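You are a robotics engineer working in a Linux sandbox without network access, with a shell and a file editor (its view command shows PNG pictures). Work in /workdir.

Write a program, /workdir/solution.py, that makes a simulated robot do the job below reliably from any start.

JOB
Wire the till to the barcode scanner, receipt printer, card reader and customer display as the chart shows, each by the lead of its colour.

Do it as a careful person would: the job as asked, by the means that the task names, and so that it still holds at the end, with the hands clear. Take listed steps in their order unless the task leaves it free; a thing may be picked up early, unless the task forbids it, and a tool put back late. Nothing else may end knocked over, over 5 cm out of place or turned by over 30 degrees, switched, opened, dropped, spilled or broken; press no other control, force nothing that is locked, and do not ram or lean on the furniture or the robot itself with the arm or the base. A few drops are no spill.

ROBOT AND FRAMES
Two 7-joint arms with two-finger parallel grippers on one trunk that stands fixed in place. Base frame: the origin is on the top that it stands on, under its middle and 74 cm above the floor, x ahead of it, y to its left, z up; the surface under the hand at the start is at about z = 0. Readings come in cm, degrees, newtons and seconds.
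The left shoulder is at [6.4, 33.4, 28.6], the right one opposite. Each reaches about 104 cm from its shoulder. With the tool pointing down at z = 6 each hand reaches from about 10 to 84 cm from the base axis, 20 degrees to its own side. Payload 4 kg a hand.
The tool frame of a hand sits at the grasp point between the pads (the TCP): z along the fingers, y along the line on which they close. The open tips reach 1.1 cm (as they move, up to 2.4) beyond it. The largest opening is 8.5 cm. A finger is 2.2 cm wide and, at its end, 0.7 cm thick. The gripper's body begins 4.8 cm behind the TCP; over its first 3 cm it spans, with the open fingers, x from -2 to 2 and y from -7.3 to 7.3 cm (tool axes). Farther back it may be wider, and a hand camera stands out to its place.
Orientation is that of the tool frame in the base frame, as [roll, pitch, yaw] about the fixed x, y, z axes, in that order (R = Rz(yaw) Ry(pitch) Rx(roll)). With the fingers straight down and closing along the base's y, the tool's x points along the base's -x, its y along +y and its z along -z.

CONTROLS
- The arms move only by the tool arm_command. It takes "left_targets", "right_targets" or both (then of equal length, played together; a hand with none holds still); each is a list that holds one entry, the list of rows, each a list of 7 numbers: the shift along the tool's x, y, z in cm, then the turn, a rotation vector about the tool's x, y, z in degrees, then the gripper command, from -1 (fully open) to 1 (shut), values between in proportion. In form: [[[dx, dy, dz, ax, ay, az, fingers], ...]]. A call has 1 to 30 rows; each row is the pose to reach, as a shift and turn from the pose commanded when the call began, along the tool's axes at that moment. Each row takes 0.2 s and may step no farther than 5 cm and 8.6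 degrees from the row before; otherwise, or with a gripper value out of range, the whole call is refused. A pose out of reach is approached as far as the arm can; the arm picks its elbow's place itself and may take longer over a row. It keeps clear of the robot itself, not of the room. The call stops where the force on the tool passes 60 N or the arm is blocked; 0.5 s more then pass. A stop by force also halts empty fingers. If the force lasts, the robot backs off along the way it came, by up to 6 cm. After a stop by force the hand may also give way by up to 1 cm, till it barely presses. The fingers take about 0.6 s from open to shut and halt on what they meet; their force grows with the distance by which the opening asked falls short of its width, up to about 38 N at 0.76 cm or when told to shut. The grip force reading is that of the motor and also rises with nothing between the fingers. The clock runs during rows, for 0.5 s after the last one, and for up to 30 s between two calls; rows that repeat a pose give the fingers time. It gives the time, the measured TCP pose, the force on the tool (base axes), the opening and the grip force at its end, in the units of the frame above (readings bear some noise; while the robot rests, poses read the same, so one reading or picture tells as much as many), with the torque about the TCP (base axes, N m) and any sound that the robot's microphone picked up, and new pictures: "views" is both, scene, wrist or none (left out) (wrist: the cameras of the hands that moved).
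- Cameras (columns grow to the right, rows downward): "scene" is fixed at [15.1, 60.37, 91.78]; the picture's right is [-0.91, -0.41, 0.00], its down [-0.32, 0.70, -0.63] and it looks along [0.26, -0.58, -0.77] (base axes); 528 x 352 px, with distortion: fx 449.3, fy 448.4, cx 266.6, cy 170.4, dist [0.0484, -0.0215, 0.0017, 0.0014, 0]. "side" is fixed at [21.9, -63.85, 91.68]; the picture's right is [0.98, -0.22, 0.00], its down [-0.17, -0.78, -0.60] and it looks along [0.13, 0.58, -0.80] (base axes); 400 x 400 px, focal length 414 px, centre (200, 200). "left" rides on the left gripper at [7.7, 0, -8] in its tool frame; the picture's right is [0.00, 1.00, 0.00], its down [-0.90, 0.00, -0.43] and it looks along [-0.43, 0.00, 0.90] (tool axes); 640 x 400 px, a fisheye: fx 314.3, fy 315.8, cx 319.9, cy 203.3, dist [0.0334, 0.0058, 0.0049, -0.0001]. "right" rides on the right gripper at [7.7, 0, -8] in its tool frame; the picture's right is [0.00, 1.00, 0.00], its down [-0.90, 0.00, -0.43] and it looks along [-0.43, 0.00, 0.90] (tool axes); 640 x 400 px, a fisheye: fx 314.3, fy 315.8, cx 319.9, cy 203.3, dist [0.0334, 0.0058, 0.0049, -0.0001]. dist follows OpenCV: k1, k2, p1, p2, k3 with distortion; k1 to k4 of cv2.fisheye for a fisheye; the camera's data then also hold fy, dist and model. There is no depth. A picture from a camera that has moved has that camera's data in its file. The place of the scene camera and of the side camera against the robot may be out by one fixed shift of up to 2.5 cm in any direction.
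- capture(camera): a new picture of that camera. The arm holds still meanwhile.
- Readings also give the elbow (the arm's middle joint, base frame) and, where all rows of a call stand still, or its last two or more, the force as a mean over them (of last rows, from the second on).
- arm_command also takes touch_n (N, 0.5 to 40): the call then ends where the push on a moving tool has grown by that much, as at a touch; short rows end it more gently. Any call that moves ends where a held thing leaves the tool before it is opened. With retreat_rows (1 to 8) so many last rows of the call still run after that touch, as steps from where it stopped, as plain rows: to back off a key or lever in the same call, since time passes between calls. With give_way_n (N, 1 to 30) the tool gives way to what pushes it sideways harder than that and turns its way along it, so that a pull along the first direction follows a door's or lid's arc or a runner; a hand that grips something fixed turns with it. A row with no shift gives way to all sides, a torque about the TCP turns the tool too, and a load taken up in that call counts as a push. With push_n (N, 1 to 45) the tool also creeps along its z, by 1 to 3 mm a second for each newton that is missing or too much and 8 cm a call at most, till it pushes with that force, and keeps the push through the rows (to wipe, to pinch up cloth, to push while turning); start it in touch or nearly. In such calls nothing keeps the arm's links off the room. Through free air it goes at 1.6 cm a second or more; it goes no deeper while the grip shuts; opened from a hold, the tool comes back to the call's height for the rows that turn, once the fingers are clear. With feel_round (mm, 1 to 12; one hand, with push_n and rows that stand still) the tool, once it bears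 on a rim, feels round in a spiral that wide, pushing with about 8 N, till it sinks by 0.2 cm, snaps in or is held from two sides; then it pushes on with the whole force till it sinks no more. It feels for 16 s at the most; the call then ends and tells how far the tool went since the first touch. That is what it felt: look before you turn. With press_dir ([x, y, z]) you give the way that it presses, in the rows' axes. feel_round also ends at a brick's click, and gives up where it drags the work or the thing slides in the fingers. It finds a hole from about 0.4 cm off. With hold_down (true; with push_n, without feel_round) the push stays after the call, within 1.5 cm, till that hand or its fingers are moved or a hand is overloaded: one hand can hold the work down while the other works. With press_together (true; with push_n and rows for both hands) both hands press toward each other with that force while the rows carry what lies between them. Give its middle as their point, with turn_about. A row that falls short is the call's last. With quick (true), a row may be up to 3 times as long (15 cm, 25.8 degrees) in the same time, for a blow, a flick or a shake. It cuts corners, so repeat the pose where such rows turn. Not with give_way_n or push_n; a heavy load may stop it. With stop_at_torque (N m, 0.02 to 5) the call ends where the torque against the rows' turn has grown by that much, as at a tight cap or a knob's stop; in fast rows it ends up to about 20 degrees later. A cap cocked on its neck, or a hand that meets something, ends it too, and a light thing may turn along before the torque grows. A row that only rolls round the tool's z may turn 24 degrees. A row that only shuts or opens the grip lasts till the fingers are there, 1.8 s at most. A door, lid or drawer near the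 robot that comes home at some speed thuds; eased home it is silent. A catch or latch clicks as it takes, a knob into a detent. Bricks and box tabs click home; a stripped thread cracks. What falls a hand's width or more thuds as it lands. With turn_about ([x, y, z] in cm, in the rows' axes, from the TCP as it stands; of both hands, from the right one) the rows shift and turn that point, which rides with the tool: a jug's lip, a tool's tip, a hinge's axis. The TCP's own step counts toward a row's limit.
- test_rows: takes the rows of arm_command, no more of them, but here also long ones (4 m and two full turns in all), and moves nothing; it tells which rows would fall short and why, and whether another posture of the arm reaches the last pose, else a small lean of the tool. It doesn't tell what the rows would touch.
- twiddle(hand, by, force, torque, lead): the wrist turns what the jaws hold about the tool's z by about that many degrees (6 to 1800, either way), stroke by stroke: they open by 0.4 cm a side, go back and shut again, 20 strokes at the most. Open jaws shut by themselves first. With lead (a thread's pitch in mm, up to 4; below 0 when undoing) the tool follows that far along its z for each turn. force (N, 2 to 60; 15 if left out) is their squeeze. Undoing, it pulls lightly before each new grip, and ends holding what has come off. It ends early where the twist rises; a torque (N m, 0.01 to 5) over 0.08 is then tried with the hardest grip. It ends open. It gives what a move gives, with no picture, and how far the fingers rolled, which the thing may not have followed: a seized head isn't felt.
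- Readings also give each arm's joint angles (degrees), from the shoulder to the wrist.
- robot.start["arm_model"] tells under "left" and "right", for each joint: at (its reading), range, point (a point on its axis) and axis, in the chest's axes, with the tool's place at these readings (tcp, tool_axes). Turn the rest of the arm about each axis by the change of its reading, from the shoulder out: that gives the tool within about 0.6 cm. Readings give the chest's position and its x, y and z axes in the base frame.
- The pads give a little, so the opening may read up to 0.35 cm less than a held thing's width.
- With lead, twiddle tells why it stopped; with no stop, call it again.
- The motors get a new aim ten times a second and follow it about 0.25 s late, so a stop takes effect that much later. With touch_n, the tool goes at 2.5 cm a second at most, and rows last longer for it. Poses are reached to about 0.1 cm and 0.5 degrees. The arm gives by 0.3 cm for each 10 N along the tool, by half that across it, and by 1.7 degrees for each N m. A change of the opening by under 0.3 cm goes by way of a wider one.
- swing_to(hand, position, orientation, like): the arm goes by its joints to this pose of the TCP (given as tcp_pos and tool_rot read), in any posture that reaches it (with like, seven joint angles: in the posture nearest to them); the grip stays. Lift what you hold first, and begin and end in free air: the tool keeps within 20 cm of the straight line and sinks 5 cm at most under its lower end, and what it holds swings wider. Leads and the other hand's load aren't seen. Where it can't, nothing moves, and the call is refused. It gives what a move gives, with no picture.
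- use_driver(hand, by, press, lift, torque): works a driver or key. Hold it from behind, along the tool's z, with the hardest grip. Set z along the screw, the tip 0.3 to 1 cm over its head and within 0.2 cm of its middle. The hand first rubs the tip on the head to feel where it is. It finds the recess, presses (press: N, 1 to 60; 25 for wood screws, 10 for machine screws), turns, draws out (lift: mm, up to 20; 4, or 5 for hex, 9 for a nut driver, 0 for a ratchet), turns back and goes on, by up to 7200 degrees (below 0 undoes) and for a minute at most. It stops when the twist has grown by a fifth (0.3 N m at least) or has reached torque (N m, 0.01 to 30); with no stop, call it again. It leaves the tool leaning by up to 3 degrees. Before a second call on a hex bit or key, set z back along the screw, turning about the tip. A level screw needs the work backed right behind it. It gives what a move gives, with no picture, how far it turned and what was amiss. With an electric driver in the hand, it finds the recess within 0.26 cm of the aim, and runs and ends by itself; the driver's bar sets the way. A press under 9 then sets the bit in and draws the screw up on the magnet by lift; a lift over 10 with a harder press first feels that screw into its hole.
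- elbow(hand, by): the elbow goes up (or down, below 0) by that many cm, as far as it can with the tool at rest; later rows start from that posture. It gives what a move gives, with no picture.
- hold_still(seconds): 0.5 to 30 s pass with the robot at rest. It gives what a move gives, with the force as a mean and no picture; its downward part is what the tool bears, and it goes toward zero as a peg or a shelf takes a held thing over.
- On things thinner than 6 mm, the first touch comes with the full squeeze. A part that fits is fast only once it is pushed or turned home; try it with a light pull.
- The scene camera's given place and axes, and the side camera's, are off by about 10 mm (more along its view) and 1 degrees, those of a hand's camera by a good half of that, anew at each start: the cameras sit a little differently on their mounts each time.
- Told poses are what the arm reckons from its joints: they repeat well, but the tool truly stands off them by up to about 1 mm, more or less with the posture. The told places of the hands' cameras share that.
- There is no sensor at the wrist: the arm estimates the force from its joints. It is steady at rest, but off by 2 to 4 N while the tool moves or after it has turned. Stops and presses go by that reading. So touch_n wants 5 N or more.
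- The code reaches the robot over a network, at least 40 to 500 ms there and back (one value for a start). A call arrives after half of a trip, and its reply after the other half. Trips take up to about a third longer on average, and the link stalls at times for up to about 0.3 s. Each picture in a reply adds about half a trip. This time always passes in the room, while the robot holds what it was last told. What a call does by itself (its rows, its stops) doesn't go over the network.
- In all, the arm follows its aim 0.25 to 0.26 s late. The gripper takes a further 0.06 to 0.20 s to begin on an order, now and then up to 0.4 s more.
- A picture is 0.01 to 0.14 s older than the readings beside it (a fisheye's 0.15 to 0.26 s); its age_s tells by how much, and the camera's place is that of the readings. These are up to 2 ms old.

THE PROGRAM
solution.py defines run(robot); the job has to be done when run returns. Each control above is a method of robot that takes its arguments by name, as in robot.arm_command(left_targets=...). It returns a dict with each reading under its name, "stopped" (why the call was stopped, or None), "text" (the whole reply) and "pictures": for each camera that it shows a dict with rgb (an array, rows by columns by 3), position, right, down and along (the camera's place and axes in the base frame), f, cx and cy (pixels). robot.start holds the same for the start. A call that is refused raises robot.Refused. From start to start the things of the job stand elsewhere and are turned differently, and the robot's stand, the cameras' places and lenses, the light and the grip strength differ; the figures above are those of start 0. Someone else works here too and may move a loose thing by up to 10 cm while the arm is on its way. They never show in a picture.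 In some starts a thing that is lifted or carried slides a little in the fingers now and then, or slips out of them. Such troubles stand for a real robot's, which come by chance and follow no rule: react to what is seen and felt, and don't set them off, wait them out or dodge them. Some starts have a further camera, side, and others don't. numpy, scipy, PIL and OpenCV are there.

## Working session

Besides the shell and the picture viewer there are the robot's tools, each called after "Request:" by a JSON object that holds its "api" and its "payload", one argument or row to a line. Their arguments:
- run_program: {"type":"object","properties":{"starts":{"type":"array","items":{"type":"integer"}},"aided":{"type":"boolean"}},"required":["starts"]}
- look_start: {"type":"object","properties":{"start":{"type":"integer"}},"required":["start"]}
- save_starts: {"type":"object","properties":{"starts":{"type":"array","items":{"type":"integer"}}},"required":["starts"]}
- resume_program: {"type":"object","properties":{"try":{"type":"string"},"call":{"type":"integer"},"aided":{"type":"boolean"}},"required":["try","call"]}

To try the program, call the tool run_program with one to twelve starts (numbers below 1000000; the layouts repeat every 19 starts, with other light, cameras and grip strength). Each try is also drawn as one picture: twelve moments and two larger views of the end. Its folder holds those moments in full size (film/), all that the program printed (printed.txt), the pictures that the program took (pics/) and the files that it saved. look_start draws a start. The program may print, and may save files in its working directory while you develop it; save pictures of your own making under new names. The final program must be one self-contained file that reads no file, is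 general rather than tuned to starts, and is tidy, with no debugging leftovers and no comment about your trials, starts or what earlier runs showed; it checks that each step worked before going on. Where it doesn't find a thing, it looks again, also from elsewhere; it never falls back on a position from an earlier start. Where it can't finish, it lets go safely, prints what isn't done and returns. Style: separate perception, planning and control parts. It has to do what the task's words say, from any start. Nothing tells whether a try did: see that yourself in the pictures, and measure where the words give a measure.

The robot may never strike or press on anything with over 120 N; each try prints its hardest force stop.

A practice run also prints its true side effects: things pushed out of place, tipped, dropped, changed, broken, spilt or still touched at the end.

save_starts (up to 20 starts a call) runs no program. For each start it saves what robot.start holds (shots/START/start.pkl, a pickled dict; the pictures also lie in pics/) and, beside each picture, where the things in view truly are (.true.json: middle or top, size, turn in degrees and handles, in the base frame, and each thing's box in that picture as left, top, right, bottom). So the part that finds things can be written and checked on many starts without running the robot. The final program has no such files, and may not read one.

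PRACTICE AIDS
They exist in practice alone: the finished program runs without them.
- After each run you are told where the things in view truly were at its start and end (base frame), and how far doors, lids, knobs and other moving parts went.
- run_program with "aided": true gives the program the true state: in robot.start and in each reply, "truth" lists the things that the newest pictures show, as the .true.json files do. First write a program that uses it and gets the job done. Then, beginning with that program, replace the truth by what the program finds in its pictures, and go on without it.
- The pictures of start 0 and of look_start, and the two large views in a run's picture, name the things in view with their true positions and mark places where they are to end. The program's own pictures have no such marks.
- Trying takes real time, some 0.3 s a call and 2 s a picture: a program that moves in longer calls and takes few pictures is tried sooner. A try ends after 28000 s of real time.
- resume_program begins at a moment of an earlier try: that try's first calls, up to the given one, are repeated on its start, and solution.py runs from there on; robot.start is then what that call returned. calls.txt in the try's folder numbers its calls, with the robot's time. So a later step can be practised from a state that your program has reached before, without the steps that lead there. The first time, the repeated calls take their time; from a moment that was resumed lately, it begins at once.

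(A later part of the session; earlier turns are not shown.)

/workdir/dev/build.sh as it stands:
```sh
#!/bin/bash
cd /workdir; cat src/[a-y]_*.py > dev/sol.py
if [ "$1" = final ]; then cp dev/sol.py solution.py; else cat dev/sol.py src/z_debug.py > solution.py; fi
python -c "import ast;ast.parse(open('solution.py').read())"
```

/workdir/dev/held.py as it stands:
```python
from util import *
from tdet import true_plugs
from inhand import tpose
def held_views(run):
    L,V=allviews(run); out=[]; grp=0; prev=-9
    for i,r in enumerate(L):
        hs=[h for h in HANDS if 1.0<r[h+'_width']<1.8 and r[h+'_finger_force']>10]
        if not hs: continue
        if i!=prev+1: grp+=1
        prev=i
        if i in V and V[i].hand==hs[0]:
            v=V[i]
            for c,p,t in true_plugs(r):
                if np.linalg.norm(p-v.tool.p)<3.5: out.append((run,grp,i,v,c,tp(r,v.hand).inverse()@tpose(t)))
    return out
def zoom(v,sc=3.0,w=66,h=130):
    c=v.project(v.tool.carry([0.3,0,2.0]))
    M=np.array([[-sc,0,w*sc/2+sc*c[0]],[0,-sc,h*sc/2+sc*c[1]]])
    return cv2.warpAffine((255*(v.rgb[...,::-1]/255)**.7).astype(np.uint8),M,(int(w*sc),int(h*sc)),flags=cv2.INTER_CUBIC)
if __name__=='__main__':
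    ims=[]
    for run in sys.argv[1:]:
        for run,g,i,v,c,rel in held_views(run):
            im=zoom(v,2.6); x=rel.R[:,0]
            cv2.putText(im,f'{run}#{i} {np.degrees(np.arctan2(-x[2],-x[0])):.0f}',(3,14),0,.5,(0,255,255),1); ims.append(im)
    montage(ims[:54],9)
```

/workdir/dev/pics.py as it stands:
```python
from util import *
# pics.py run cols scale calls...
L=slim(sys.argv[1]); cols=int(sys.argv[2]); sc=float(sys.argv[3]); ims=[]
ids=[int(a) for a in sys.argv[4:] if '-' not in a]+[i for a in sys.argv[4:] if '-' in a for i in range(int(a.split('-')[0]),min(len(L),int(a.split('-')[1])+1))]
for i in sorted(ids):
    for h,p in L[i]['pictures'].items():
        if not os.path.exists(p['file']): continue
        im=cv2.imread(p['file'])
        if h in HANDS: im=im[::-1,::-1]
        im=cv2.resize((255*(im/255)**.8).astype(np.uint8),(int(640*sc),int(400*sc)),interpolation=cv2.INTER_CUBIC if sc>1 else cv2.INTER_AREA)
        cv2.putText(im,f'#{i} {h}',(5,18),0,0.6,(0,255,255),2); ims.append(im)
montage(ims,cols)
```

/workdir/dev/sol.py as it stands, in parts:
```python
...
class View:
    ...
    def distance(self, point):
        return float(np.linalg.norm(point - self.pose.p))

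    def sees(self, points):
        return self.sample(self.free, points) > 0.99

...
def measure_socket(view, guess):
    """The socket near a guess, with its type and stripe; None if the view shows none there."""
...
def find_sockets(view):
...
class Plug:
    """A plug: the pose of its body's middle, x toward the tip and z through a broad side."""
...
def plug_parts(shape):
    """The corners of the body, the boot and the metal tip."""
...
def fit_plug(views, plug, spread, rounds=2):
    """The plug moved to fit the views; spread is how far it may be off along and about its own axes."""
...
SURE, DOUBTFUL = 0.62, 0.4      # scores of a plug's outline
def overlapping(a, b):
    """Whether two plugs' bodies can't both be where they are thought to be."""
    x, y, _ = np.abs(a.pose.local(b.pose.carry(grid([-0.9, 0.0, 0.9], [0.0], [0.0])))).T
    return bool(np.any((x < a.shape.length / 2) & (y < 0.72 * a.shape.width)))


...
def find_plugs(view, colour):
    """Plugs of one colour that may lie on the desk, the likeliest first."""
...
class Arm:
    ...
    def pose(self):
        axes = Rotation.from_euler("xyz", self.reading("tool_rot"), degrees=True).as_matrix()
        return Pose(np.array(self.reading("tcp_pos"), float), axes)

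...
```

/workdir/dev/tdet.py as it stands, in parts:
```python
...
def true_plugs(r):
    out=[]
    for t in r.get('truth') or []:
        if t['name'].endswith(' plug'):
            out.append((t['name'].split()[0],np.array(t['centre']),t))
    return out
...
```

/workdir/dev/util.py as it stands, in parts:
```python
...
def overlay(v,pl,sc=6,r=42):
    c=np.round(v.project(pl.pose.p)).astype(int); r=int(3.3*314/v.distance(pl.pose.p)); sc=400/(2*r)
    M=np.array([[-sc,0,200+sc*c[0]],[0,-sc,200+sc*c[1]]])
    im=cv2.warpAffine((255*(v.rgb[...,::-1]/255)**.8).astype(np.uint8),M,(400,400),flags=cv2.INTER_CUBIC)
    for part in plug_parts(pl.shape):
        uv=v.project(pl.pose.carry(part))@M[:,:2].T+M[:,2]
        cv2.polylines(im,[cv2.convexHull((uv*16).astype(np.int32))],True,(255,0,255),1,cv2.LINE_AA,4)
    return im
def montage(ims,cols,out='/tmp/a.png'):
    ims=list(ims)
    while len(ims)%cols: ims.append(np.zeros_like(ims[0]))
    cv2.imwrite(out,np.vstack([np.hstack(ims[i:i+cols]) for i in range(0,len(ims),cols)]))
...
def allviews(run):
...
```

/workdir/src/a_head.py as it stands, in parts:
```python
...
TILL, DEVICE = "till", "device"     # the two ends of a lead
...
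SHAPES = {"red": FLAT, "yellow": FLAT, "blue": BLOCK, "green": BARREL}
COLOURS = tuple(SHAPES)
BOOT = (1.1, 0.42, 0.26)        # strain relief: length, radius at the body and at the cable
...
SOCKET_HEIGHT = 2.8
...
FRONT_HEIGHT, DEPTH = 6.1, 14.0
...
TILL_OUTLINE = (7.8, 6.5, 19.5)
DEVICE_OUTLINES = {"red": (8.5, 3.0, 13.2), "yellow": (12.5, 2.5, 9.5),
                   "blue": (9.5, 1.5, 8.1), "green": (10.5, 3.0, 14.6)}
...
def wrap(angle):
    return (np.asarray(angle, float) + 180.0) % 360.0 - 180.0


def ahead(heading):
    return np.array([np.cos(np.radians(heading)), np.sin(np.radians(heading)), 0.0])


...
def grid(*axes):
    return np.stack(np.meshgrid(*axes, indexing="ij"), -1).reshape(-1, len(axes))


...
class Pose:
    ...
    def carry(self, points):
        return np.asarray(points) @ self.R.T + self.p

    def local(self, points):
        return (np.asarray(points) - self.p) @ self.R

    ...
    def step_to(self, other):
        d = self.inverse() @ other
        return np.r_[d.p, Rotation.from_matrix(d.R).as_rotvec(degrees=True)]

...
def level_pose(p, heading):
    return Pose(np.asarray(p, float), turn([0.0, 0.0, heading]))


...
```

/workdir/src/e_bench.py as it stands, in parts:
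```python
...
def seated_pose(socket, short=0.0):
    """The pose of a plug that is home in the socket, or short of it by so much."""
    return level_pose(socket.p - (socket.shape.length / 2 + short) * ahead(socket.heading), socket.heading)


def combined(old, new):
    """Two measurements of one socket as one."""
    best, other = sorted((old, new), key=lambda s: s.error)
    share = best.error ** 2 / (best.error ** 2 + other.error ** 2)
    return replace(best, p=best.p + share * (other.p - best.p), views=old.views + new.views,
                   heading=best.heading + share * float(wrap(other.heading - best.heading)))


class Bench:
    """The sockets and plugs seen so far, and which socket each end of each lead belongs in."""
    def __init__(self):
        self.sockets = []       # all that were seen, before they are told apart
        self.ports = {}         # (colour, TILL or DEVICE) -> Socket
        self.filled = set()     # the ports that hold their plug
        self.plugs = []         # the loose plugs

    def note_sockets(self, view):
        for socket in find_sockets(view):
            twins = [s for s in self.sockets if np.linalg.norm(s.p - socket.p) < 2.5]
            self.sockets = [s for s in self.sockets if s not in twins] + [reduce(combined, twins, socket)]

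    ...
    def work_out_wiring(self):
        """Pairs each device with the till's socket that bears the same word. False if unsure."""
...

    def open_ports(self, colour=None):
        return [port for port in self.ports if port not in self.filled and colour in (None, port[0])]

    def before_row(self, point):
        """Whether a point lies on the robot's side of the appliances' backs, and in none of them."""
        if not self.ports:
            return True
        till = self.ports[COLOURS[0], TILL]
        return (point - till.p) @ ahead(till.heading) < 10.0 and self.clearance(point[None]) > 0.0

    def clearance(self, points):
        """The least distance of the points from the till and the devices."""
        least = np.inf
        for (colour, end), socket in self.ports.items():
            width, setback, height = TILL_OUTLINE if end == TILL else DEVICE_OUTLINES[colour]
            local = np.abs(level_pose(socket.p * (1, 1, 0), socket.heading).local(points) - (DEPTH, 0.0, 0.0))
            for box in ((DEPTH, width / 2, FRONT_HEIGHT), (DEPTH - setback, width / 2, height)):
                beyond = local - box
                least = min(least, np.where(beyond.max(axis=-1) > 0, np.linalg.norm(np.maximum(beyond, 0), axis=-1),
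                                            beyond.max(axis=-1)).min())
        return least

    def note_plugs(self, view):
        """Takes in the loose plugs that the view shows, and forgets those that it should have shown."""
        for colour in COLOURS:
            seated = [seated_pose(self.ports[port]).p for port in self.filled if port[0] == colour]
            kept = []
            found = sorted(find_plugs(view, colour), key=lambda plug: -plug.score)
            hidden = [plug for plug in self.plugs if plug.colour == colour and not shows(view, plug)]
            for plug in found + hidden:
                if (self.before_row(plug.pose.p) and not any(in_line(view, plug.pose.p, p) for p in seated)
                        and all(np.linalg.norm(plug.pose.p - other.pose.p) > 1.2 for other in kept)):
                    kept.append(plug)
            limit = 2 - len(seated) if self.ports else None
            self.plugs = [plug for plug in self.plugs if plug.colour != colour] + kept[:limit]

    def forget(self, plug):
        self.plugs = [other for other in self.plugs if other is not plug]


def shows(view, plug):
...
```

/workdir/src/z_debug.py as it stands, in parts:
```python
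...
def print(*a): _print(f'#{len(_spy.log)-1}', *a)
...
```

```bash
cd /workdir; cat runs/008_start2/printed.txt | cut -c1-200; cat runs/008_start5/printed.txt | cut -c1-200
```

```text
#8 row view [14. -5. 18.] 6 False
#12 row view [61. 42. 18.] 6 True
#14 row view [71. 51. 18.] 7 True
#17 row view [50. 30. 18.] 7 True
#22 row view [28.  9. 18.] 7 True
#22 ('red', 'till') [41.61 11.83  2.81] -45.5 0.07
#22 ('red', 'device') [67.3  38.33  2.81] -44.7 0.07
#22 ('yellow', 'till') [49.86 19.93  2.81] -45.5 0.07
#22 ('yellow', 'device') [60.11 28.    2.8 ] -44.9 0.06
#22 ('blue', 'till') [45.73 15.9   2.81] -45.5 0.07
#22 ('blue', 'device') [29.38 -2.69  2.81] -45.4 0.07
#22 ('green', 'till') [37.47  7.75  2.81] -45.5 0.07
#22 ('green', 'device') [ 19.85 -12.18   2.8 ] -45.0 0.08
#22 ('green', 'till') [45.6 23.1  0.6] 71 ('left', 7.6, array([ -30.,   32.,  -57.,  104., -149.,  -61., -110.]))
#26   SETBACK the green plug isn't where it was
#26 ('yellow', 'device') [28.2  9.6  0.5] 66 ('left', 7.8, array([ -15.,   22.,  -70.,  122., -154.,  -54., -136.]))
#30   lie [-0.05 -0.01  0.14 -0.77  0.77 -0.12] 0.94 0.94 crowd 0.0 3.3 [-0.35  0.   -0.55]
#38   sight [60.11 28.    2.8 ] -44.9 (array([60.14, 28.03,  2.8 ]), -45.6, np.float64(0.07))
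#41   line up [ 0.09  0.11 -0.    0.    0.    0.  ]
      #44 arm_command snap None
#44   push [ 0.01  0.11  0.   -0.2   1.    0.06] [-16.1, 9.8, 7.8] snap
#51 ('yellow', 'till') [35.2  9.   0.6] -36 ('left', 4.6, array([   1.,   33.,  -57.,  103., -149.,  -61.,  -33.]))
#55   lie [-0.13 -0.    0.3   0.41 -3.12  0.04] 0.94 0.94 crowd 0.0 3.3 [-0.35 -0.   -0.55]
#63   sight [49.86 19.93  2.81] -45.5 (array([49.86, 20.02,  2.83]), -45.7, np.float64(0.07))
#66   line up [ 0.02  0.07 -0.    0.    0.   -0.  ]
      #69 arm_command snap None
#69   push [-0.04  0.1   0.    0.1   1.2  -0.13] [-14.8, 15.4, 5.0] snap
#73 ('green', 'till') [40.6 22.9  0.6] -109 ('right', 4.1, array([55., 48., -6., 56.,  5., 76., 11.]))
#81   lie [-0.05 -0.01  0.15 -0.    6.26  0.3 ] 0.94 0.94 crowd 0.0 2.8 [-0.35  0.   -0.6 ]
#88   sight [37.47  7.75  2.81] -45.5 (array([37.52,  8.06,  2.81]), -45.4, np.float64(0.07))
#91   line up [ 0.01  0.24 -0.    0.    0.   -0.  ]
      #94 arm_command snap None
#94   push [ 0.28 -0.28 -0.01 -0.11  1.    0.77] [-15.3, 9.5, -1.3] snap
#98 ('green', 'device') [44.7 18.1  0.6] -137 None
#100   rake [50.39 22.89  2.58] [46.26 27.1   2.58] left
      #107 arm_command None stopped in row 8 (left hand): the force on the tool changed by as much as was asked; the commanded pose now lies on the row's line, as far along as the tool got
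#115 ('green', 'device') [43.5 19.7  0.6] -127 None
#117   rake [44.84 18.69  2.58] [42.15 21.43  2.58] left
#128 ('green', 'device') [40.6 22.2  0.6] -150 None
#130   SETBACK there is no way to get at the green plug
#130 ('green', 'device') [40.6 22.2  0.6] -150 None
#132   SETBACK there is no way to get at the green plug
#132 ('green', 'device') [40.6 22.2  0.6] -150 None
#134   SETBACK there is no way to get at the green plug
#134 ('red', 'till') [33.7 24.6  0.6] 74 ('left', 8.0, array([-15.,   9., -27., 124.,   6.,  48.,  91.]))
#138   shift [ -5.9   0.4  -0.6   0.    0.  -15. ] 1.6 0.12 [31.8 19.1  0. ] [27.1 17.3  2.4] left
#142   width 0.28
      #145 arm_command None stopped in row 6 (left hand): the force on the tool changed by as much as was asked; the commanded pose now lies on the row's line, as far along as the tool got
#149 ('red', 'till') [31.5 21.6  0.6] 63 ('left', 5.0, array([ 16.,   7.,  -0., 126.,   0.,  47., 101.]))
#151   shift [-3.4  0.1 -0.6  0.   0.  -3. ] 2.4 0.12 [28.1 20.6  0. ] [23.3 19.   2.4] right
#158   width 0.24
#165 ('red', 'till') [26.1 21.   0.6] 37 ('right', 1.6, array([ 57.,  49., -26.,  59.,  20.,  76., 138.]))
#169   lie [-0.06 -0.01  0.14 -0.14 -2.16 -0.15] 0.94 0.94 crowd 0.0 3.3 [-0.35  0.   -0.55]
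#176   sight [41.61 11.83  2.81] -45.5 (array([41.7 , 11.85,  2.82]), -43.0, np.float64(0.07))
#179   line up [ 0.28 -0.02 -0.    0.    0.    0.  ]
      #182 arm_command snap None
#182   push [-0.09 -0.06  0.05 -0.01  1.3   0.67] [-12.9, 14.3, -2.2] snap
#186 ('red', 'device') [32.9 21.7  0.6] 73 ('left', 14.4, array([ -45.,   21.,  -76.,  125., -154.,  -53., -119.]))
#193   shift [ -4.8   0.5  -0.6   0.    0.  -21. ] 1.6 0.02 [30.9 17.   0. ] [26.1 15.8  2.4] right
#200   width 0.28
#207 ('red', 'device') [30.3 17.9  0.6] 44 ('left', 9.2, array([ -35.,   25.,  -79.,  123., -150.,  -55., -105.]))
#216   lie [-0.07  0.    0.19  0.53 -1.4   0.07] 0.9 0.9 crowd 0.07 3.3 [-0.35  0.   -0.55]
#224   sight [67.3  38.33  2.81] -44.7 (array([67.28, 38.39,  2.81]), -44.2, np.float64(0.07))
#227   line up [ 0.09  0.04 -0.    0.    0.   -0.  ]
      #230 arm_command snap None
#230   push [ 2.28  0.21 -0.05 -0.1   0.7   0.14] [-8.6, 4.9, 1.3] snap
#234 ('blue', 'till') [47.1 34.1  0.7] -116 ('left', 5.4, array([ -38.,   31.,  -60.,  107., -149.,  -60.,   81.]))
#237   shift [ 1.8  0.  -0.7  0.   0.  -0. ] 2.5 0.0 [46.5 32.5  0. ] [45.7 28.5  2.5] left
#241   width 1.59
      #244 arm_command None stopped in row 4 (left hand): the force on the tool changed by as much as was asked; the commanded pose now lies on the row's line, as far along as the tool got
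#250 ('blue', 'till') [46.1 30.3  0.7] -109 ('left', 4.9, array([ -32.,   31.,  -60.,  107., -149.,  -60.,   68.]))
#252   shift [-5.5 -0.  -0.7  0.   0.  -0. ] 2.4 0.7 [48.1 35.8  0. ] [51.3 38.9  2.4] left
#256   width 0.32
#263 open: [('blue', 'till'), ('blue', 'device'), ('green', 'device')]
wall 1436 cpu 102 sim 707.4 calls 264 pics 62
#9 row view [ 34. -36.  18.] 8 True
#12 row view [32. 58. 18.] 8 True
#14 row view [32. 26. 18.] 8 True
#16 row view [ 32. -18.  18.] 8 True
#16 ('red', 'till') [42.75  7.22  2.81] -0.1 0.08
#16 ('red', 'device') [39.77 45.48  2.8 ] -1.6 0.07
#16 ('yellow', 'till') [42.78 18.83  2.81] -0.1 0.08
#16 ('yellow', 'device') [42.79 32.53  2.8 ] 0.2 0.07
#16 ('blue', 'till') [42.76 13.04  2.8 ] -0.1 0.08
#16 ('blue', 'device') [ 39.87 -11.22   2.8 ] -5.3 0.07
#16 ('green', 'till') [42.76  1.43  2.8 ] -0.1 0.07
#16 ('green', 'device') [ 41.17 -24.15   2.79] 0.8 0.06
#16 ('yellow', 'till') [37.1  4.7  0.5] 121 ('left', 6.8, array([ 51.,  19.,  14., 110.,  -6.,  52.,  25.]))
#25   lie [-0.03  0.    0.05  0.   -3.64  0.01] 0.95 0.95 crowd 0.0 2.8 [-0.35 -0.   -0.55]
#32   sight [42.78 18.83  2.81] -0.1 (array([42.77, 18.72,  2.82]), 0.6, np.float64(0.07))
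#35   line up [ 0.03 -0.15 -0.    0.    0.    0.  ]
      #38 arm_command snap None
#38   push [ 0.21  0.03  0.02 -0.2   1.5  -0.03] [-18.6, -2.3, 8.7] snap
#42 ('yellow', 'device') [28.1 25.4  0.6] 108 None
#44   shift [-1.3  0.  -0.6  0.   0.   0. ] 2.45 0.14 [28.6 24.3  0. ] [27.8 18.7  2.5] right
#50   width 1.72
#57 ('yellow', 'device') [27.9 20.   0.6] 95 ('left', 11.2, array([ 23.,   1.,   0., 133.,   0.,  46.,  63.]))
#64   lie [ 0.05 -0.   -0.15 -0.12 -1.6  -0.  ] 0.94 0.94 crowd 0.0 3.3 [-0.35  0.   -0.55]
#73   sight [42.79 32.53  2.8 ] 0.2 (array([42.81, 32.5 ,  2.79]), -0.1, np.float64(0.06))
#76   line up [ 0.01 -0.04 -0.    0.    0.    0.  ]
      #79 arm_command snap None
#79   push [ 0.23  0.02 -0.    0.2   1.2  -0.15] [-20.4, -1.9, 7.0] snap
#83 ('green', 'till') [32.6 17.2  0.6] -62 ('right', 4.7, array([ 50.,  39., -15.,  76.,  10.,  67.,  52.]))
#92   lie [-0.06 -0.    0.16 -0.    5.25  0.13] 0.95 0.95 crowd 0.02 2.8 [-0.35 -0.   -0.6 ]
#99   sight [42.76  1.43  2.8 ] -0.1 (array([42.73,  1.4 ,  2.78]), 0.2, np.float64(0.07))
#102   line up [ 0.14 -0.04 -0.    0.    0.   -0.  ]
      #105 arm_command snap None
#105   push [ 0.02 -0.07 -0.09 -0.3   1.7   0.27] [-18.2, -3.4, 5.9] snap
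#138 ('green', 'device') [37.9 18.4  0.6] -64 ('right', 4.9, array([ 62.,  44.,  14.,  66., -10.,  71.,  68.]))
#140   shift [ -3.    0.1  -0.6   0.    0.  -12. ] 1.6 0.07 [36.9 21.2  0. ] [33.9 24.6  2.4] right
#144   width 0.55
#181 ('green', 'device') [35.7 22.   0.6] -53 ('right', 5.1, array([ 64.,  47.,  13.,  59., -10.,  75.,  74.]))
#185   lie [-0.1  -0.01  0.25  0.    5.45  0.15] 0.95 0.95 crowd 0.07 2.8 [-0.35  0.   -0.6 ]
#194   sight [ 41.17 -24.15   2.79] 0.8 (array([ 41.2 , -24.2 ,   2.79]), -0.2, np.float64(0.06))
#197   line up [ 0.21 -0.11 -0.    0.    0.   -0.  ]
      #200 arm_command snap None
#200   push [ 1.5   0.02 -0.04  0.1   1.1   0.01] [-16.1, 0.7, 7.3] snap
#233 ('red', 'till') [21.9  3.2  0.6] 122 ('left', 5.0, array([ 63.,   9.,  -0., 123.,  -0.,  48.,  -5.]))
#238   SETBACK the red plug isn't where it was
#271 ('blue', 'till') [34.9 29.3  0.7] -86 ('left', 12.4, array([ -42.,   22.,  -72.,  123., -154.,  -53.,   40.]))
#278   lie [-0.05  0.01  0.19  0.86  9.26  0.21] 0.88 0.89 crowd 0.05 3.2 [-0.35 -0.   -0.7 ]
#285   sight [42.76 13.04  2.8 ] -0.1 (array([42.9 , 12.94,  2.78]), 0.4, np.float64(0.07))
#288   line up [ 0.12 -0.14 -0.    0.    0.    0.  ]
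      #291 arm_command snap None
#291   push [ 0.08  0.03  0.04  0.3   1.1  -0.34] [-20.5, -1.3, 8.5] snap
#320 ('blue', 'device') [30.4 24.6  0.7] -29 ('right', 5.1, array([61., 49., -6., 55.,  5., 77., 84.]))
#330   lie [-0.02  0.04  0.08  4.4   3.64  0.72] 0.83 0.84 crowd 0.07 3.2 [-1.3  0.  -0.7]
#338   sight [ 39.87 -11.22   2.8 ] -5.3 (array([ 39.85, -11.21,   2.81]), -5.0, np.float64(0.07))
#341   line up [ 0.17 -0.06 -0.    0.    0.   -0.  ]
#344   push [ 1.92 -0.08 -0.08 -0.1   0.2  -0.26] [-5.1, 1.1, 2.6] 
      #345 arm_command snap None
#345   push [ 2.62 -0.12 -0.12 -0.3   1.1   0.04] [-19.6, 1.4, 7.0] snap
#374 ('red', 'till') [21.6  3.1  0.5] 139 ('left', 7.2, array([ 18.,  15., -57., 123.,  16.,  50., -43.]))
#379   SETBACK the red plug isn't where it was
#404 ('red', 'device') [21.4  3.   0.5] 146 None
#406   shift [ -3.3   0.5  -0.5   0.    0.  -27. ] 1.6 0.07 [23.8  0.7  0. ] [20.9 -1.9  2.4] left
#410   width 0.66
      #413 arm_command None stopped in row 6 (left hand): the force on the tool changed by as much as was asked; the commanded pose now lies on the row's line, as far along as the tool got
#417 ('red', 'device') [20.9  3.4  0.6] 101 None
#419   shift [-6.4  0.  -0.6  0.   0.   0. ] 1.6 0.58 [22.1 -2.8  0. ] [29.9 10.1  2.4] left
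      #424 arm_command None stopped in row 10 (left hand): the force on the tool changed by as much as was asked; the commanded pose now lies on the row's line, as far along as the tool got
#424   SETBACK the left hand was held up on its way
#425 ('red', 'till') [23.   0.8  0.6] 50 ('left', 2.5, array([ 43.,  16., -16., 115.,   6.,  50.,  68.]))
#427   shift [-6.6 -1.5 -0.6  0.   0.  36. ] 1.6 0.1 [20.2 -4.9  0. ] [23.  -9.   2.4] left
#431   width 0.23
#465 ('red', 'till') [22.  -1.8  0.6] 91 ('left', 4.8, array([ 49.,  15., -17., 116.,   6.,  50.,  21.]))
#471   SETBACK the red plug isn't where it was
#496 ('red', 'device') [20.3  1.1  0.5] 99 None
#498   shift [ 1.2  0.  -0.5  0.   0.   0. ] 2.6 0.0 [20.3  2.3  0. ] [26.1 11.9  2.5] left
#502   width 1.68
#509 ('red', 'device') [25.8 10.8  0.6] 76 ('left', 12.0, array([ 12.,   7., -33., 127.,   5.,  47.,  56.]))
#513   lie [-0.02  0.01  0.05  1.32  1.58  0.17] 0.95 0.95 crowd 0.0 3.3 [-0.35 -0.   -0.55]
#523   sight [39.77 45.48  2.8 ] -1.6 (array([39.83, 45.44,  2.78]), -1.6, np.float64(0.08))
#526   line up [ 0.   -0.01 -0.    0.    0.   -0.  ]
      #529 arm_command snap None
#529   push [ 1.41  0.08  0.06 -0.2   0.6  -0.08] [-5.6, -1.3, 4.1] snap
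#533 open: [('red', 'till')]
wall 2579 cpu 144 sim 1315.6 calls 534 pics 147
```

View /workdir/runs/008_start5/film.png

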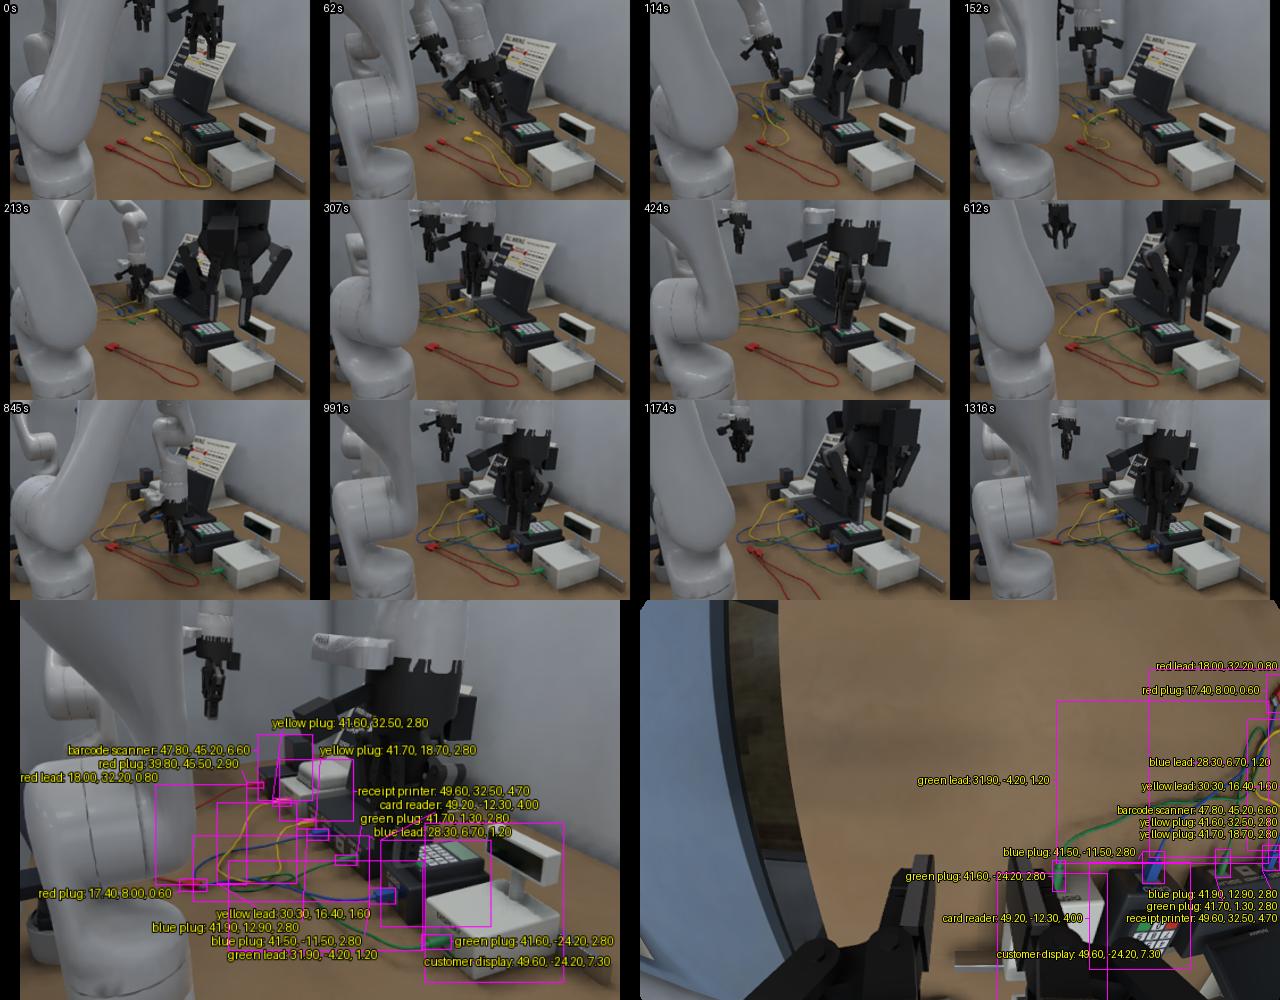

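```bash
cd /workdir; python dev/pics.py 8s5 2 1.0 238 379 471 533; cat dev/track.py dev/tplan.py dev/tcrowd.py
```

```text
from util import *
from tdet import true_plugs
L=slim(sys.argv[1]); last={}
for i,r in enumerate(L):
    T=true_plugs(r)
    for c in COLOURS:
        P=[(p,t) for cc,p,t in T if cc==c]
        new=[(p,t) for p,t in P if all(np.linalg.norm(p-q)>0.6 for q in last.get(c,[]))]
        if new:
            h=[h for h in r['pictures']]
            print(i,c,[(p.tolist(),round(float(wrap(t['yaw']+90))),t['tilt']) for p,t in new],h)
            last[c]=(last.get(c,[])+[p for p,t in new])
from util import *
import sol
L,V=allviews(7); b=Bench()
for i,v in V.items():
    if i<=20: b.note_sockets(v)
print(b.work_out_wiring())
now={h:np.array(L[0][h+'_joint angles']) for h in HANDS}
for i,c in ((65,'green'),(214,'blue'),(214,'green')):
    b.filled={('green',TILL)} if i==65 else {('green',TILL),('red',TILL),('red',DEVICE),('yellow',TILL),('yellow',DEVICE)}
    b.plugs=[]; b.note_plugs(V[i]); print([(p.colour,p.pose.p.round(1),round(p.score,2)) for p in b.plugs])
    for p in b.plugs:
        if p.colour!=c: continue
        t=time.time(); g=clear_grasp(b,[p.view],p); s=plan_shift(b,[p.view],p,b.ports[c,DEVICE],now)
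        print(i,c,p.pose.p.round(1),g and g.opening,s and (p.pose.step_to(s[0].frame).round(1),s[0].crowding,s[1][-1].p.round(1),s[2]),time.time()-t, plan_rake(b,[p.view],p,now)[0][0].p)
from util import *
L,V=allviews(7); b=Bench()
for i,v in V.items():
    if i<=20: b.note_sockets(v)
print(b.work_out_wiring())
ims=[]
def draw_grasp(im,v,g,col):
    for s in(-1,1):
        q=g.frame.carry([(x,s*y,0.3) for x,y in((-1.1,g.opening/2),(1.1,g.opening/2),(1.1,g.opening/2+.75),(-1.1,g.opening/2+.75))])
        cv2.polylines(im,[(v.project(q)*2*16).astype(np.int32)],True,col,1,cv2.LINE_AA,4)
for i,c in ((214,'blue'),(214,'green'),(65,'green')):
    v=V[i]; b.plugs=[]; b.note_plugs(v)
    for p in b.plugs:
        if p.colour!=c or p.pose.p[0]<25 or p.pose.p[0]>40: continue
        im=cv2.resize(v.rgb[...,::-1].astype(np.uint8),None,fx=2,fy=2,interpolation=cv2.INTER_CUBIC)
        G=list(rated(b,[v],handling_grasps(p,trace_cable(v,p)),c))
        print(i,c,[(p.pose.local(g.frame.p)[0].round(1).item(),round(g.opening,1),round(float(g.crowding),2)) for g in G])
        for g in G:
            if g.crowding<CROWDED: draw_grasp(im,v,g,(255,255,255))
        ims.append(im[::-1,::-1][:,240:1040].copy())
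montage(ims,2)
```

```bash
cd /workdir; dev/build.sh; cat dev/tslip.py; cat > dev/tpair.py <<'E'
from util import *
from tdet import true_plugs
ims=[]
for run,ids,c in (('8s12',range(248,279),'green'),('8s5',(238,379,471,404,417,425,465),'red')):
    L,V=allviews(run)
    for i in ids:
        if i not in V: continue
        v=V[i]; t=time.time(); F=find_plugs(v,c); kept=[]
        for f in F:
            if f.score>DOUBTFUL and not any(overlapping(f,k) for k in kept): kept.append(f)
        T=[(p[:2].tolist(),round(float(wrap(t_['yaw']+90)))) for cc,p,t_ in true_plugs(v.reply) if cc==c]
        print(run,i,round(time.time()-t,1),[(f.pose.p[:2].round(1).tolist(),round(f.pose.heading),round(f.score,2),f.twin is not None,round(v.distance(f.pose.p))) for f in kept],'T',T)
        ims+=[overlay(v,f) for f in kept[:2]]
montage([cv2.resize(i,(220,220)) for i in ims[:28]],7)
E
python dev/tpair.py
```

```text
from held import *
for run in sys.argv[1:]:
  nom={}
  for run,g,i,v,c,rel in held_views(run):
    s=SHAPES[c]; body=rel.nudged([-(s.tip-1.1)/2,0,0,0,0,0]); x=rel.R[:,0]
    if g not in nom: nom[g]=Pose(np.array([body.p[0],0,v.tool.p[2]-s.height/2]),turn([0,180,0])); continue
    tip=lambda P:P.carry([s.length/2+s.tip,0,0])[2]
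    print(run,g,i,c,'true',np.round([tip(body)-tip(nom[g]),np.degrees(np.arctan2(-x[2],-x[0]))],2),'est',np.round(slip_of(v,Plug(c,nom[g])),2))
8s12 248 0.6 [([27.5, 13.9], -84, 0.92, True, 31), ([26.4, 13.9], -82, 0.9, True, 31)] T [([27.6, 14.0], -83), ([26.4, 14.0], -83)]
8s12 255 0.4 [([27.4, 13.9], -87, 0.42, False, 33)] T [([27.6, 14.0], -83), ([26.4, 14.0], -83)]
8s12 259 0.3 [([27.2, 13.9], -92, 0.45, False, 36)] T [([27.6, 14.0], -83), ([26.4, 14.0], -83)]
8s12 261 1.1 [([27.0, 14.5], -66, 0.54, False, 44)] T [([27.6, 14.0], -83), ([26.4, 14.0], -83)]
8s12 265 0.5 [([27.0, 15.0], 107, 0.5, False, 36)] T [([27.6, 14.0], -83), ([26.4, 14.0], -83)]
8s12 267 1.0 [([27.5, 13.9], -85, 0.92, True, 40), ([26.5, 14.1], -81, 0.91, True, 39)] T [([27.6, 14.0], -83), ([26.4, 14.0], -83)]
8s12 269 0.5 [([27.0, 14.3], -65, 0.52, False, 47)] T [([27.6, 14.0], -83), ([26.4, 14.0], -83)]
8s12 273 0.0 [] T [([27.6, 14.0], -83), ([26.4, 14.0], -83)]
8s12 276 1.0 [([50.1, -20.5], 118, 0.57, False, 52), ([27.3, 13.9], -87, 0.44, False, 32)] T [([27.6, 14.0], -83), ([26.4, 14.0], -83)]
8s12 278 1.1 [([27.3, 14.1], -86, 0.48, False, 36)] T [([27.6, 14.0], -83), ([26.4, 14.0], -83)]
8s5 238 0.8 [([22.1, 3.3], 121, 0.95, True, 26), ([20.5, 2.5], 114, 0.93, True, 26)] T [([22.1, 3.2], 121), ([20.5, 2.3], 116)]
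8s5 379 0.9 [([22.1, 3.3], 121, 0.94, True, 26), ([20.5, 2.5], 116, 0.94, True, 26)] T [([22.1, 3.2], 121), ([20.5, 2.3], 116)]
8s5 471 2.2 [([56.0, -10.9], 51, 0.74, False, 43), ([20.4, 1.1], 96, 0.67, False, 27), ([22.2, -1.8], 90, 0.58, False, 26)] T [([22.2, -1.9], 89), ([20.5, 1.0], 96)]
8s5 404 0.9 [([50.5, -12.6], -123, 0.85, False, 41), ([21.8, 3.2], 124, 0.61, False, 34)] T [([22.1, 3.2], 121), ([20.5, 2.3], 116)]
8s5 417 2.0 [([56.4, -12.7], -92, 0.9, False, 45), ([20.9, 3.4], 101, 0.85, False, 27), ([23.0, 0.8], 50, 0.77, False, 26)] T [([23.1, 0.7], 49), ([21.0, 3.4], 101)]
8s5 465 1.1 [([22.0, -1.8], 91, 0.85, False, 32), ([51.0, -12.2], 96, 0.41, False, 39)] T [([22.2, -1.9], 89), ([20.5, 1.0], 96)]
```

```bash
cd /workdir; cp -r src /tmp/src_before_ctx4; python - <<'E'
import re
s=open('src/e_bench.py').read()
a=s.index("    def open_ports(self")
s=s[:a]+'''    def open_ports(self, colour=None):
        return [port for port in self.ports if port not in self.filled and colour in (None, port[0])]

    def refresh(self, port, view):
        """Measures a port's socket anew. False if it isn't where it was; a moved device is then followed."""
        socket = self.ports[port]
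        seen = measure_socket(view, socket)
        if port[1] == DEVICE and seen is not None:
            self.ports[port] = combined(socket, seen)
        elif port[1] == DEVICE:
            self.ports[port] = next((s for s in find_sockets(view) if s.stripe == port[0]), socket)
        return seen is not None

    def blocks(self, with_plugs):
        """Boxes on the desk that cover the appliances and the seated plugs: (frame, half sizes)."""
        for (colour, end), socket in self.ports.items():
            width, setback, height = TILL_OUTLINE if end == TILL else DEVICE_OUTLINES[colour]
            frame = level_pose(socket.p * (1, 1, 0) + DEPTH * ahead(socket.heading), socket.heading)
            yield frame, (DEPTH, width / 2, FRONT_HEIGHT)
            yield frame, (DEPTH - setback, width / 2, height)
            if with_plugs and (colour, end) in self.filled:
                shape = socket.shape
                yield frame, (DEPTH + shape.length + BOOT[0] + 0.5, shape.width / 2, SOCKET_HEIGHT + shape.height / 2)

    def clearance(self, points, with_plugs=True):
        """The least distance of the points from the appliances and the seated plugs; negative inside."""
        least = np.inf
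        for frame, half in self.blocks(with_plugs):
            beyond = np.abs(frame.local(points)) - half
            least = min(least, np.min(np.linalg.norm(np.maximum(beyond, 0.0), axis=-1)
                                      + np.minimum(beyond.max(axis=-1), 0.0)))
        return least

    def before_row(self, point):
        """Whether a point lies on the robot's side of the appliances' backs, and in none of them."""
        if not self.ports:
            return True
        till = self.ports[COLOURS[0], TILL]
        return (point - till.p) @ ahead(till.heading) < 10.0 and self.clearance(point[None], False) > 0.0

    def note_plugs(self, view, lenient=False):
        """Takes in the loose plugs that the view shows, and forgets those that it should have shown.

        A doubtful outline counts only where a plug was before, or when lenient.
        """
        for colour in COLOURS:
            known = [plug for plug in self.plugs if plug.colour == colour]
            seats = [seated_pose(self.ports[port]) for port in self.filled if port[0] == colour]
            fits, kept = find_plugs(view, colour), []
            sure = [plug for plug in fits if plug.score > SURE]
            hidden = [plug for plug in known if not shows(view, plug)]
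            doubtful = [plug for plug in fits if SURE >= plug.score > DOUBTFUL
                        and (lenient or any(overlapping(plug, old) for old in known))]
            for plug in sure + hidden + doubtful:
                if (self.before_row(plug.pose.p) and not any(overlapping(plug, other) for other in kept)
                        and (plug in hidden or not any(in_line(view, plug.pose.p, seat) for seat in seats))):
                    kept.append(plug)
            limit = 2 - len(seats) if self.ports else None
            self.plugs = [plug for plug in self.plugs if plug.colour != colour] + kept[:limit]

    def forget(self, plug):
        self.plugs = [other for other in self.plugs if not (other.colour == plug.colour and overlapping(other, plug))]

    def tries(self, point):
        """How often the fingers have worked at this place without getting a plug ready."""
        return sum(np.linalg.norm((point - tried)[:2]) < 0.8 for tried in self.tried)


def shows(view, plug):
    """Whether the view has the plug's place in plain sight."""
    corners = plug.pose.carry(np.concatenate(plug_parts(plug.shape)))
    return view.distance(plug.pose.p) < 36.0 and view.sees(corners).all()


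def in_line(view, point, seat):
    """Whether a point lies on the camera's line of sight to a plug at the seat."""
    rays = seat.carry(grid(np.arange(-2.4, 1.5, 0.6), [0.0], [0.0])) - view.pose.p
    return np.min(np.linalg.norm(np.cross(point - view.pose.p, rays), axis=1) / np.linalg.norm(rays, axis=1)) < 0.9


def seating_gap(view, socket, colour):
    """How far the plug stands out of its socket; None if the view shows no plug there."""
    seat = seated_pose(socket)
    plug = fit_plug([view], Plug(colour, seat), (0.8, 0.5, 0.03, 0.0, 1.0, 3.0))
    return -seat.local(plug.pose.p)[0] if plug.score > DOUBTFUL else None
'''
s=s.replace("        self.plugs = []         # the loose plugs\n","        self.plugs = []         # the loose plugs\n        self.tried = []         # where the fingers have shifted or missed a plug\n")
open('src/e_bench.py','w').write(s)
E
dev/build.sh
cat > dev/tseat.py <<'E'
from util import *
from tdet import true_plugs
for run in sys.argv[1:]:
    L,V=allviews(run); b=Bench()
    for i,v in V.items():
        if 0<i<=22: b.note_sockets(v)
    print(run,b.work_out_wiring())
    for i,v in V.items():
        for c,p,t in true_plugs(v.reply):
            if abs(p[2]-2.8)<0.25 and v.opening>2.3:
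                port=min([(c,TILL),(c,DEVICE)],key=lambda q:np.linalg.norm(b.ports[q].p-p)); s=b.ports[port]
                if np.linalg.norm(s.p-p)>3: continue
                h=t['yaw']+90; sh=SHAPES[c]
                face=p+(sh.length/2-(sh.tip-1.1)/2)*ahead(h)
                s2=replace(s,p=np.r_[face[:2],2.8],heading=h)
                pl=Plug(c,seated_pose(s2))
                if not shows(v,pl): continue
                f=fit_plug([v],pl,(0.8, 0.5, 0.03, 0.0, 1.0, 3.0))
                print(i,port,round(v.distance(p)),'face off',seated_pose(s).local(seated_pose(s2).p).round(2),'fit',pl.pose.step_to(f.pose).round(2)[[0,1,5]],round(f.score,2))
E
python dev/tseat.py 8s12 8s2 | head -120
```

```text
8s12 True
43 ('red', 'till') 31 face off [ 0.11 -0.03 -0.01] fit [-0.13  0.03  0.09] 0.9
45 ('red', 'till') 32 face off [ 0.11 -0.03 -0.01] fit [-0.13 -0.04  0.84] 0.88
57 ('red', 'till') 36 face off [ 0.11 -0.03 -0.01] fit [-0.15  0.01  0.33] 0.89
59 ('red', 'till') 32 face off [ 0.11 -0.03 -0.01] fit [-0.14 -0.07  1.09] 0.88
81 ('red', 'device') 33 face off [2.3  0.03 0.  ] fit [-0.05  0.05 -0.12] 0.81
85 ('red', 'till') 26 face off [ 0.11 -0.03 -0.01] fit [-0.07 -0.09  0.38] 0.83
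105 ('red', 'device') 34 face off [2.3  0.03 0.  ] fit [-0.08  0.06 -0.02] 0.88
105 ('yellow', 'device') 32 face off [ 0.12 -0.01  0.  ] fit [-0.19  0.07 -0.38] 0.88
111 ('red', 'till') 23 face off [ 0.11 -0.03 -0.01] fit [-0.11 -0.03  0.36] 0.79
134 ('red', 'till') 35 face off [ 0.11 -0.03 -0.01] fit [-0.06 -0.01  0.26] 0.88
136 ('red', 'till') 28 face off [ 0.11 -0.03 -0.01] fit [-0.05 -0.05 -0.4 ] 0.91
136 ('yellow', 'device') 29 face off [ 0.12 -0.01  0.  ] fit [-0.2  -0.06 -0.52] 0.92
169 ('red', 'till') 33 face off [ 0.11 -0.03 -0.01] fit [-0.06 -0.03 -0.41] 0.91
169 ('yellow', 'till') 31 face off [ 0.1   0.05 -0.  ] fit [-0.13 -0.06  0.19] 0.9
169 ('yellow', 'device') 34 face off [ 0.12 -0.01  0.  ] fit [-0.21 -0.04 -0.1 ] 0.9
171 ('yellow', 'till') 25 face off [ 0.1   0.05 -0.  ] fit [ 0.01  0.13 -1.3 ] 0.9
189 ('red', 'till') 26 face off [ 0.11 -0.03 -0.01] fit [ 0.25  0.14 -0.56] 0.89
204 ('red', 'till') 19 face off [ 0.11 -0.03 -0.01] fit [0.26 0.09 0.02] 0.9
221 ('blue', 'till') 31 face off [ 0.09 -0.    0.01] fit [ 0.03  0.01 -0.16] 0.94
223 ('red', 'till') 29 face off [ 0.11 -0.03 -0.01] fit [ 0.22  0.14 -0.73] 0.9
223 ('yellow', 'till') 27 face off [ 0.1   0.05 -0.  ] fit [0.15 0.16 1.03] 0.88
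223 ('blue', 'till') 28 face off [ 0.09 -0.    0.01] fit [ 0.32  0.18 -0.8 ] 0.92
225 ('red', 'till') 25 face off [ 0.11 -0.03 -0.01] fit [ 0.29  0.02 -0.57] 0.91
225 ('yellow', 'till') 19 face off [ 0.1   0.05 -0.  ] fit [ 0.11  0.14 -0.03] 0.78
225 ('blue', 'till') 21 face off [ 0.09 -0.    0.01] fit [ 0.34  0.11 -0.61] 0.91
242 ('blue', 'device') 32 face off [ 1.7   0.03 -0.  ] fit [ 0.08 -0.04  0.39] 0.89
255 ('red', 'till') 35 face off [ 0.11 -0.03 -0.01] fit [-0.09 -0.03  0.28] 0.87
8s2 True
48 ('yellow', 'device') 31 face off [ 0.17 -0.05 -0.  ] fit [-0.22  0.01 -0.22] 0.86
73 ('yellow', 'till') 31 face off [ 0.1  -0.01 -0.01] fit [-0.18 -0.04  0.86] 0.79
73 ('yellow', 'device') 34 face off [ 0.17 -0.05 -0.  ] fit [-0.24  0.03 -0.89] 0.88
79 ('yellow', 'till') 25 face off [ 0.1  -0.01 -0.01] fit [-0.17  0.21  0.9 ] 0.91
81 ('yellow', 'till') 19 face off [ 0.1  -0.01 -0.01] fit [-0.11  0.13  0.54] 0.9
98 ('green', 'till') 32 face off [ 0.4  -0.21 -0.01] fit [-0.15  0.08  0.45] 0.92
100 ('yellow', 'till') 23 face off [ 0.1  -0.29 -0.01] fit [-0.11  0.21 -0.14] 0.77
169 ('green', 'till') 23 face off [ 0.4  -0.21 -0.01] fit [-0.1  -0.11  0.45] 0.92
186 ('red', 'till') 32 face off [ 0.33 -0.3  -0.01] fit [-0.28  0.08 -0.37] 0.91
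186 ('yellow', 'till') 34 face off [ 0.03 -0.37 -0.01] fit [-0.32  0.2   0.03] 0.87
216 ('green', 'till') 18 face off [ 0.47 -0.28 -0.01] fit [-0.17 -0.09  0.56] 0.93
234 ('red', 'device') 32 face off [ 2.4   0.08 -0.01] fit [-0.21  0.02  0.08] 0.82
234 ('yellow', 'device') 34 face off [ 0.17 -0.05 -0.  ] fit [-0.24  0.1   0.03] 0.88
237 ('yellow', 'device') 27 face off [ 0.17 -0.05 -0.  ] fit [-0.15  0.02  0.02] 0.89
248 ('red', 'till') 31 face off [ 0.33 -0.3  -0.01] fit [-0.07 -0.07 -0.63] 0.9
248 ('yellow', 'till') 26 face off [ 0.03 -0.37 -0.01] fit [-0.06  0.02 -0.47] 0.78
248 ('yellow', 'device') 26 face off [ 0.17 -0.05 -0.  ] fit [-0.14  0.03  0.26] 0.9
250 ('red', 'till') 35 face off [ 0.33 -0.3  -0.01] fit [-0.17  0.01  0.38] 0.89
252 ('red', 'till') 31 face off [ 0.33 -0.3  -0.01] fit [-0.09 -0.06 -0.75] 0.91
252 ('yellow', 'till') 26 face off [ 0.03 -0.37 -0.01] fit [-0.08  0.02 -0.4 ] 0.84
252 ('yellow', 'device') 26 face off [ 0.17 -0.05 -0.  ] fit [-0.17  0.02  0.05] 0.9
```

```bash
cd /workdir; python dev/tslip.py 7 8s12 8s2 8s5
```

```text
7 1 39 green true [-0.02  0.  ] est [-0.12  3.84]
7 1 42 green true [-0.05  0.3 ] est [-0.16  4.71]
7 2 91 yellow true [-0.01  0.  ] est [0.13 0.97]
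7 2 94 yellow true [-0.05  0.9 ] est [0.13 0.33]
7 3 120 yellow true [ 0.04 -0.8 ] est [ 0.2  -0.44]
7 3 123 yellow true [ 0.  -0.2] est [ 0.18 -0.99]
7 4 160 red true [0.02 0.1 ] est [ 0.19 -0.17]
7 4 163 red true [-0.02 -0.  ] est [0.13 1.31]
7 5 193 red true [-0.   0.1] est [0.11 0.52]
7 5 196 red true [-0.07 -0.  ] est [0.06 1.86]
7 6 228 blue true [ 0.08 -1.  ] est [0.09 2.45]
7 6 231 blue true [ 0.02 -0.  ] est [0.09 1.63]
8s12 1 33 red true [-0.06 -0.  ] est [ 0.15 -0.49]
8s12 1 36 red true [-0.07  0.2 ] est [0.1  0.75]
8s12 3 70 red true [0.04 0.1 ] est [ 0.15 -0.48]
8s12 3 73 red true [0.  0.7] est [0.11 0.72]
8s12 4 95 yellow true [-0.05 -0.  ] est [ 0.17 -1.19]
8s12 4 98 yellow true [-0.04  2.8 ] est [0.06 2.24]
8s12 5 120 yellow true [-0.45 14.21] est [-0.27 10.87]
8s12 5 123 yellow true [-0.51 13.8 ] est [-0.32 12.18]
8s12 5 128 yellow true [-0.64 16.7 ] est [-0.24  8.08]
8s12 6 158 yellow true [-0.68  7.1 ] est [-0.52  6.85]
8s12 6 161 yellow true [-0.66  6.8 ] est [-0.57  7.4 ]
8s12 7 211 blue true [-0.1  3. ] est [-0.02  5.43]
8s12 7 214 blue true [-0.1  3. ] est [0.   4.49]
8s12 8 232 blue true [ 0.04 -0.8 ] est [0.15 0.73]
8s12 8 235 blue true [ 0.  -0.1] est [0.07 1.68]
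8s2 1 38 yellow true [0.02 0.  ] est [ 0.18 -0.52]
8s2 1 41 yellow true [ 0.01 -0.  ] est [0.11 0.66]
8s2 2 63 yellow true [-0.02 -0.1 ] est [0.23 1.46]
8s2 2 66 yellow true [ 0.03 -0.2 ] est [ 0.25 -0.95]
8s2 3 88 green true [-0.09  1.03] est [-0.08  3.93]
8s2 3 91 green true [-0.08  0.9 ] est [-0.14  4.77]
8s2 4 176 red true [-0.06  0.  ] est [0.11 0.2 ]
8s2 4 179 red true [-0.01 -0.3 ] est [0.06 1.  ]
8s2 5 224 red true [-0.1  2. ] est [0.11 1.32]
8s2 5 227 red true [-0.12  2.9 ] est [0.03 2.9 ]
8s5 1 32 yellow true [-0.04  0.2 ] est [0.11 0.56]
8s5 1 35 yellow true [-0.  -0.2] est [ 0.1  -0.52]
8s5 3 73 yellow true [ 0.02 -0.1 ] est [ 0.22 -0.01]
8s5 3 76 yellow true [-0.01  0.1 ] est [ 0.22 -1.03]
8s5 4 99 green true [0.01 0.2 ] est [-0.04  2.6 ]
8s5 4 102 green true [ 0.01 -0.1 ] est [-0.06  2.69]
8s5 5 194 green true [-0.17  2.2 ] est [-0.13  3.98]
8s5 5 197 green true [-0.17  1.9 ] est [-0.18  4.53]
8s5 6 285 blue true [0.01 0.1 ] est [0.19 0.2 ]
8s5 6 288 blue true [ 0.08 -0.1 ] est [0.19 0.39]
8s5 7 338 blue true [-0.15 -0.1 ] est [0.06 1.08]
8s5 7 341 blue true [-0. -0.] est [0.01 1.69]
8s5 9 523 red true [ 0.04 -4.8 ] est [ 0.26 -4.13]
8s5 9 526 red true [ 0.05 -4.3 ] est [ 0.19 -2.71]
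```

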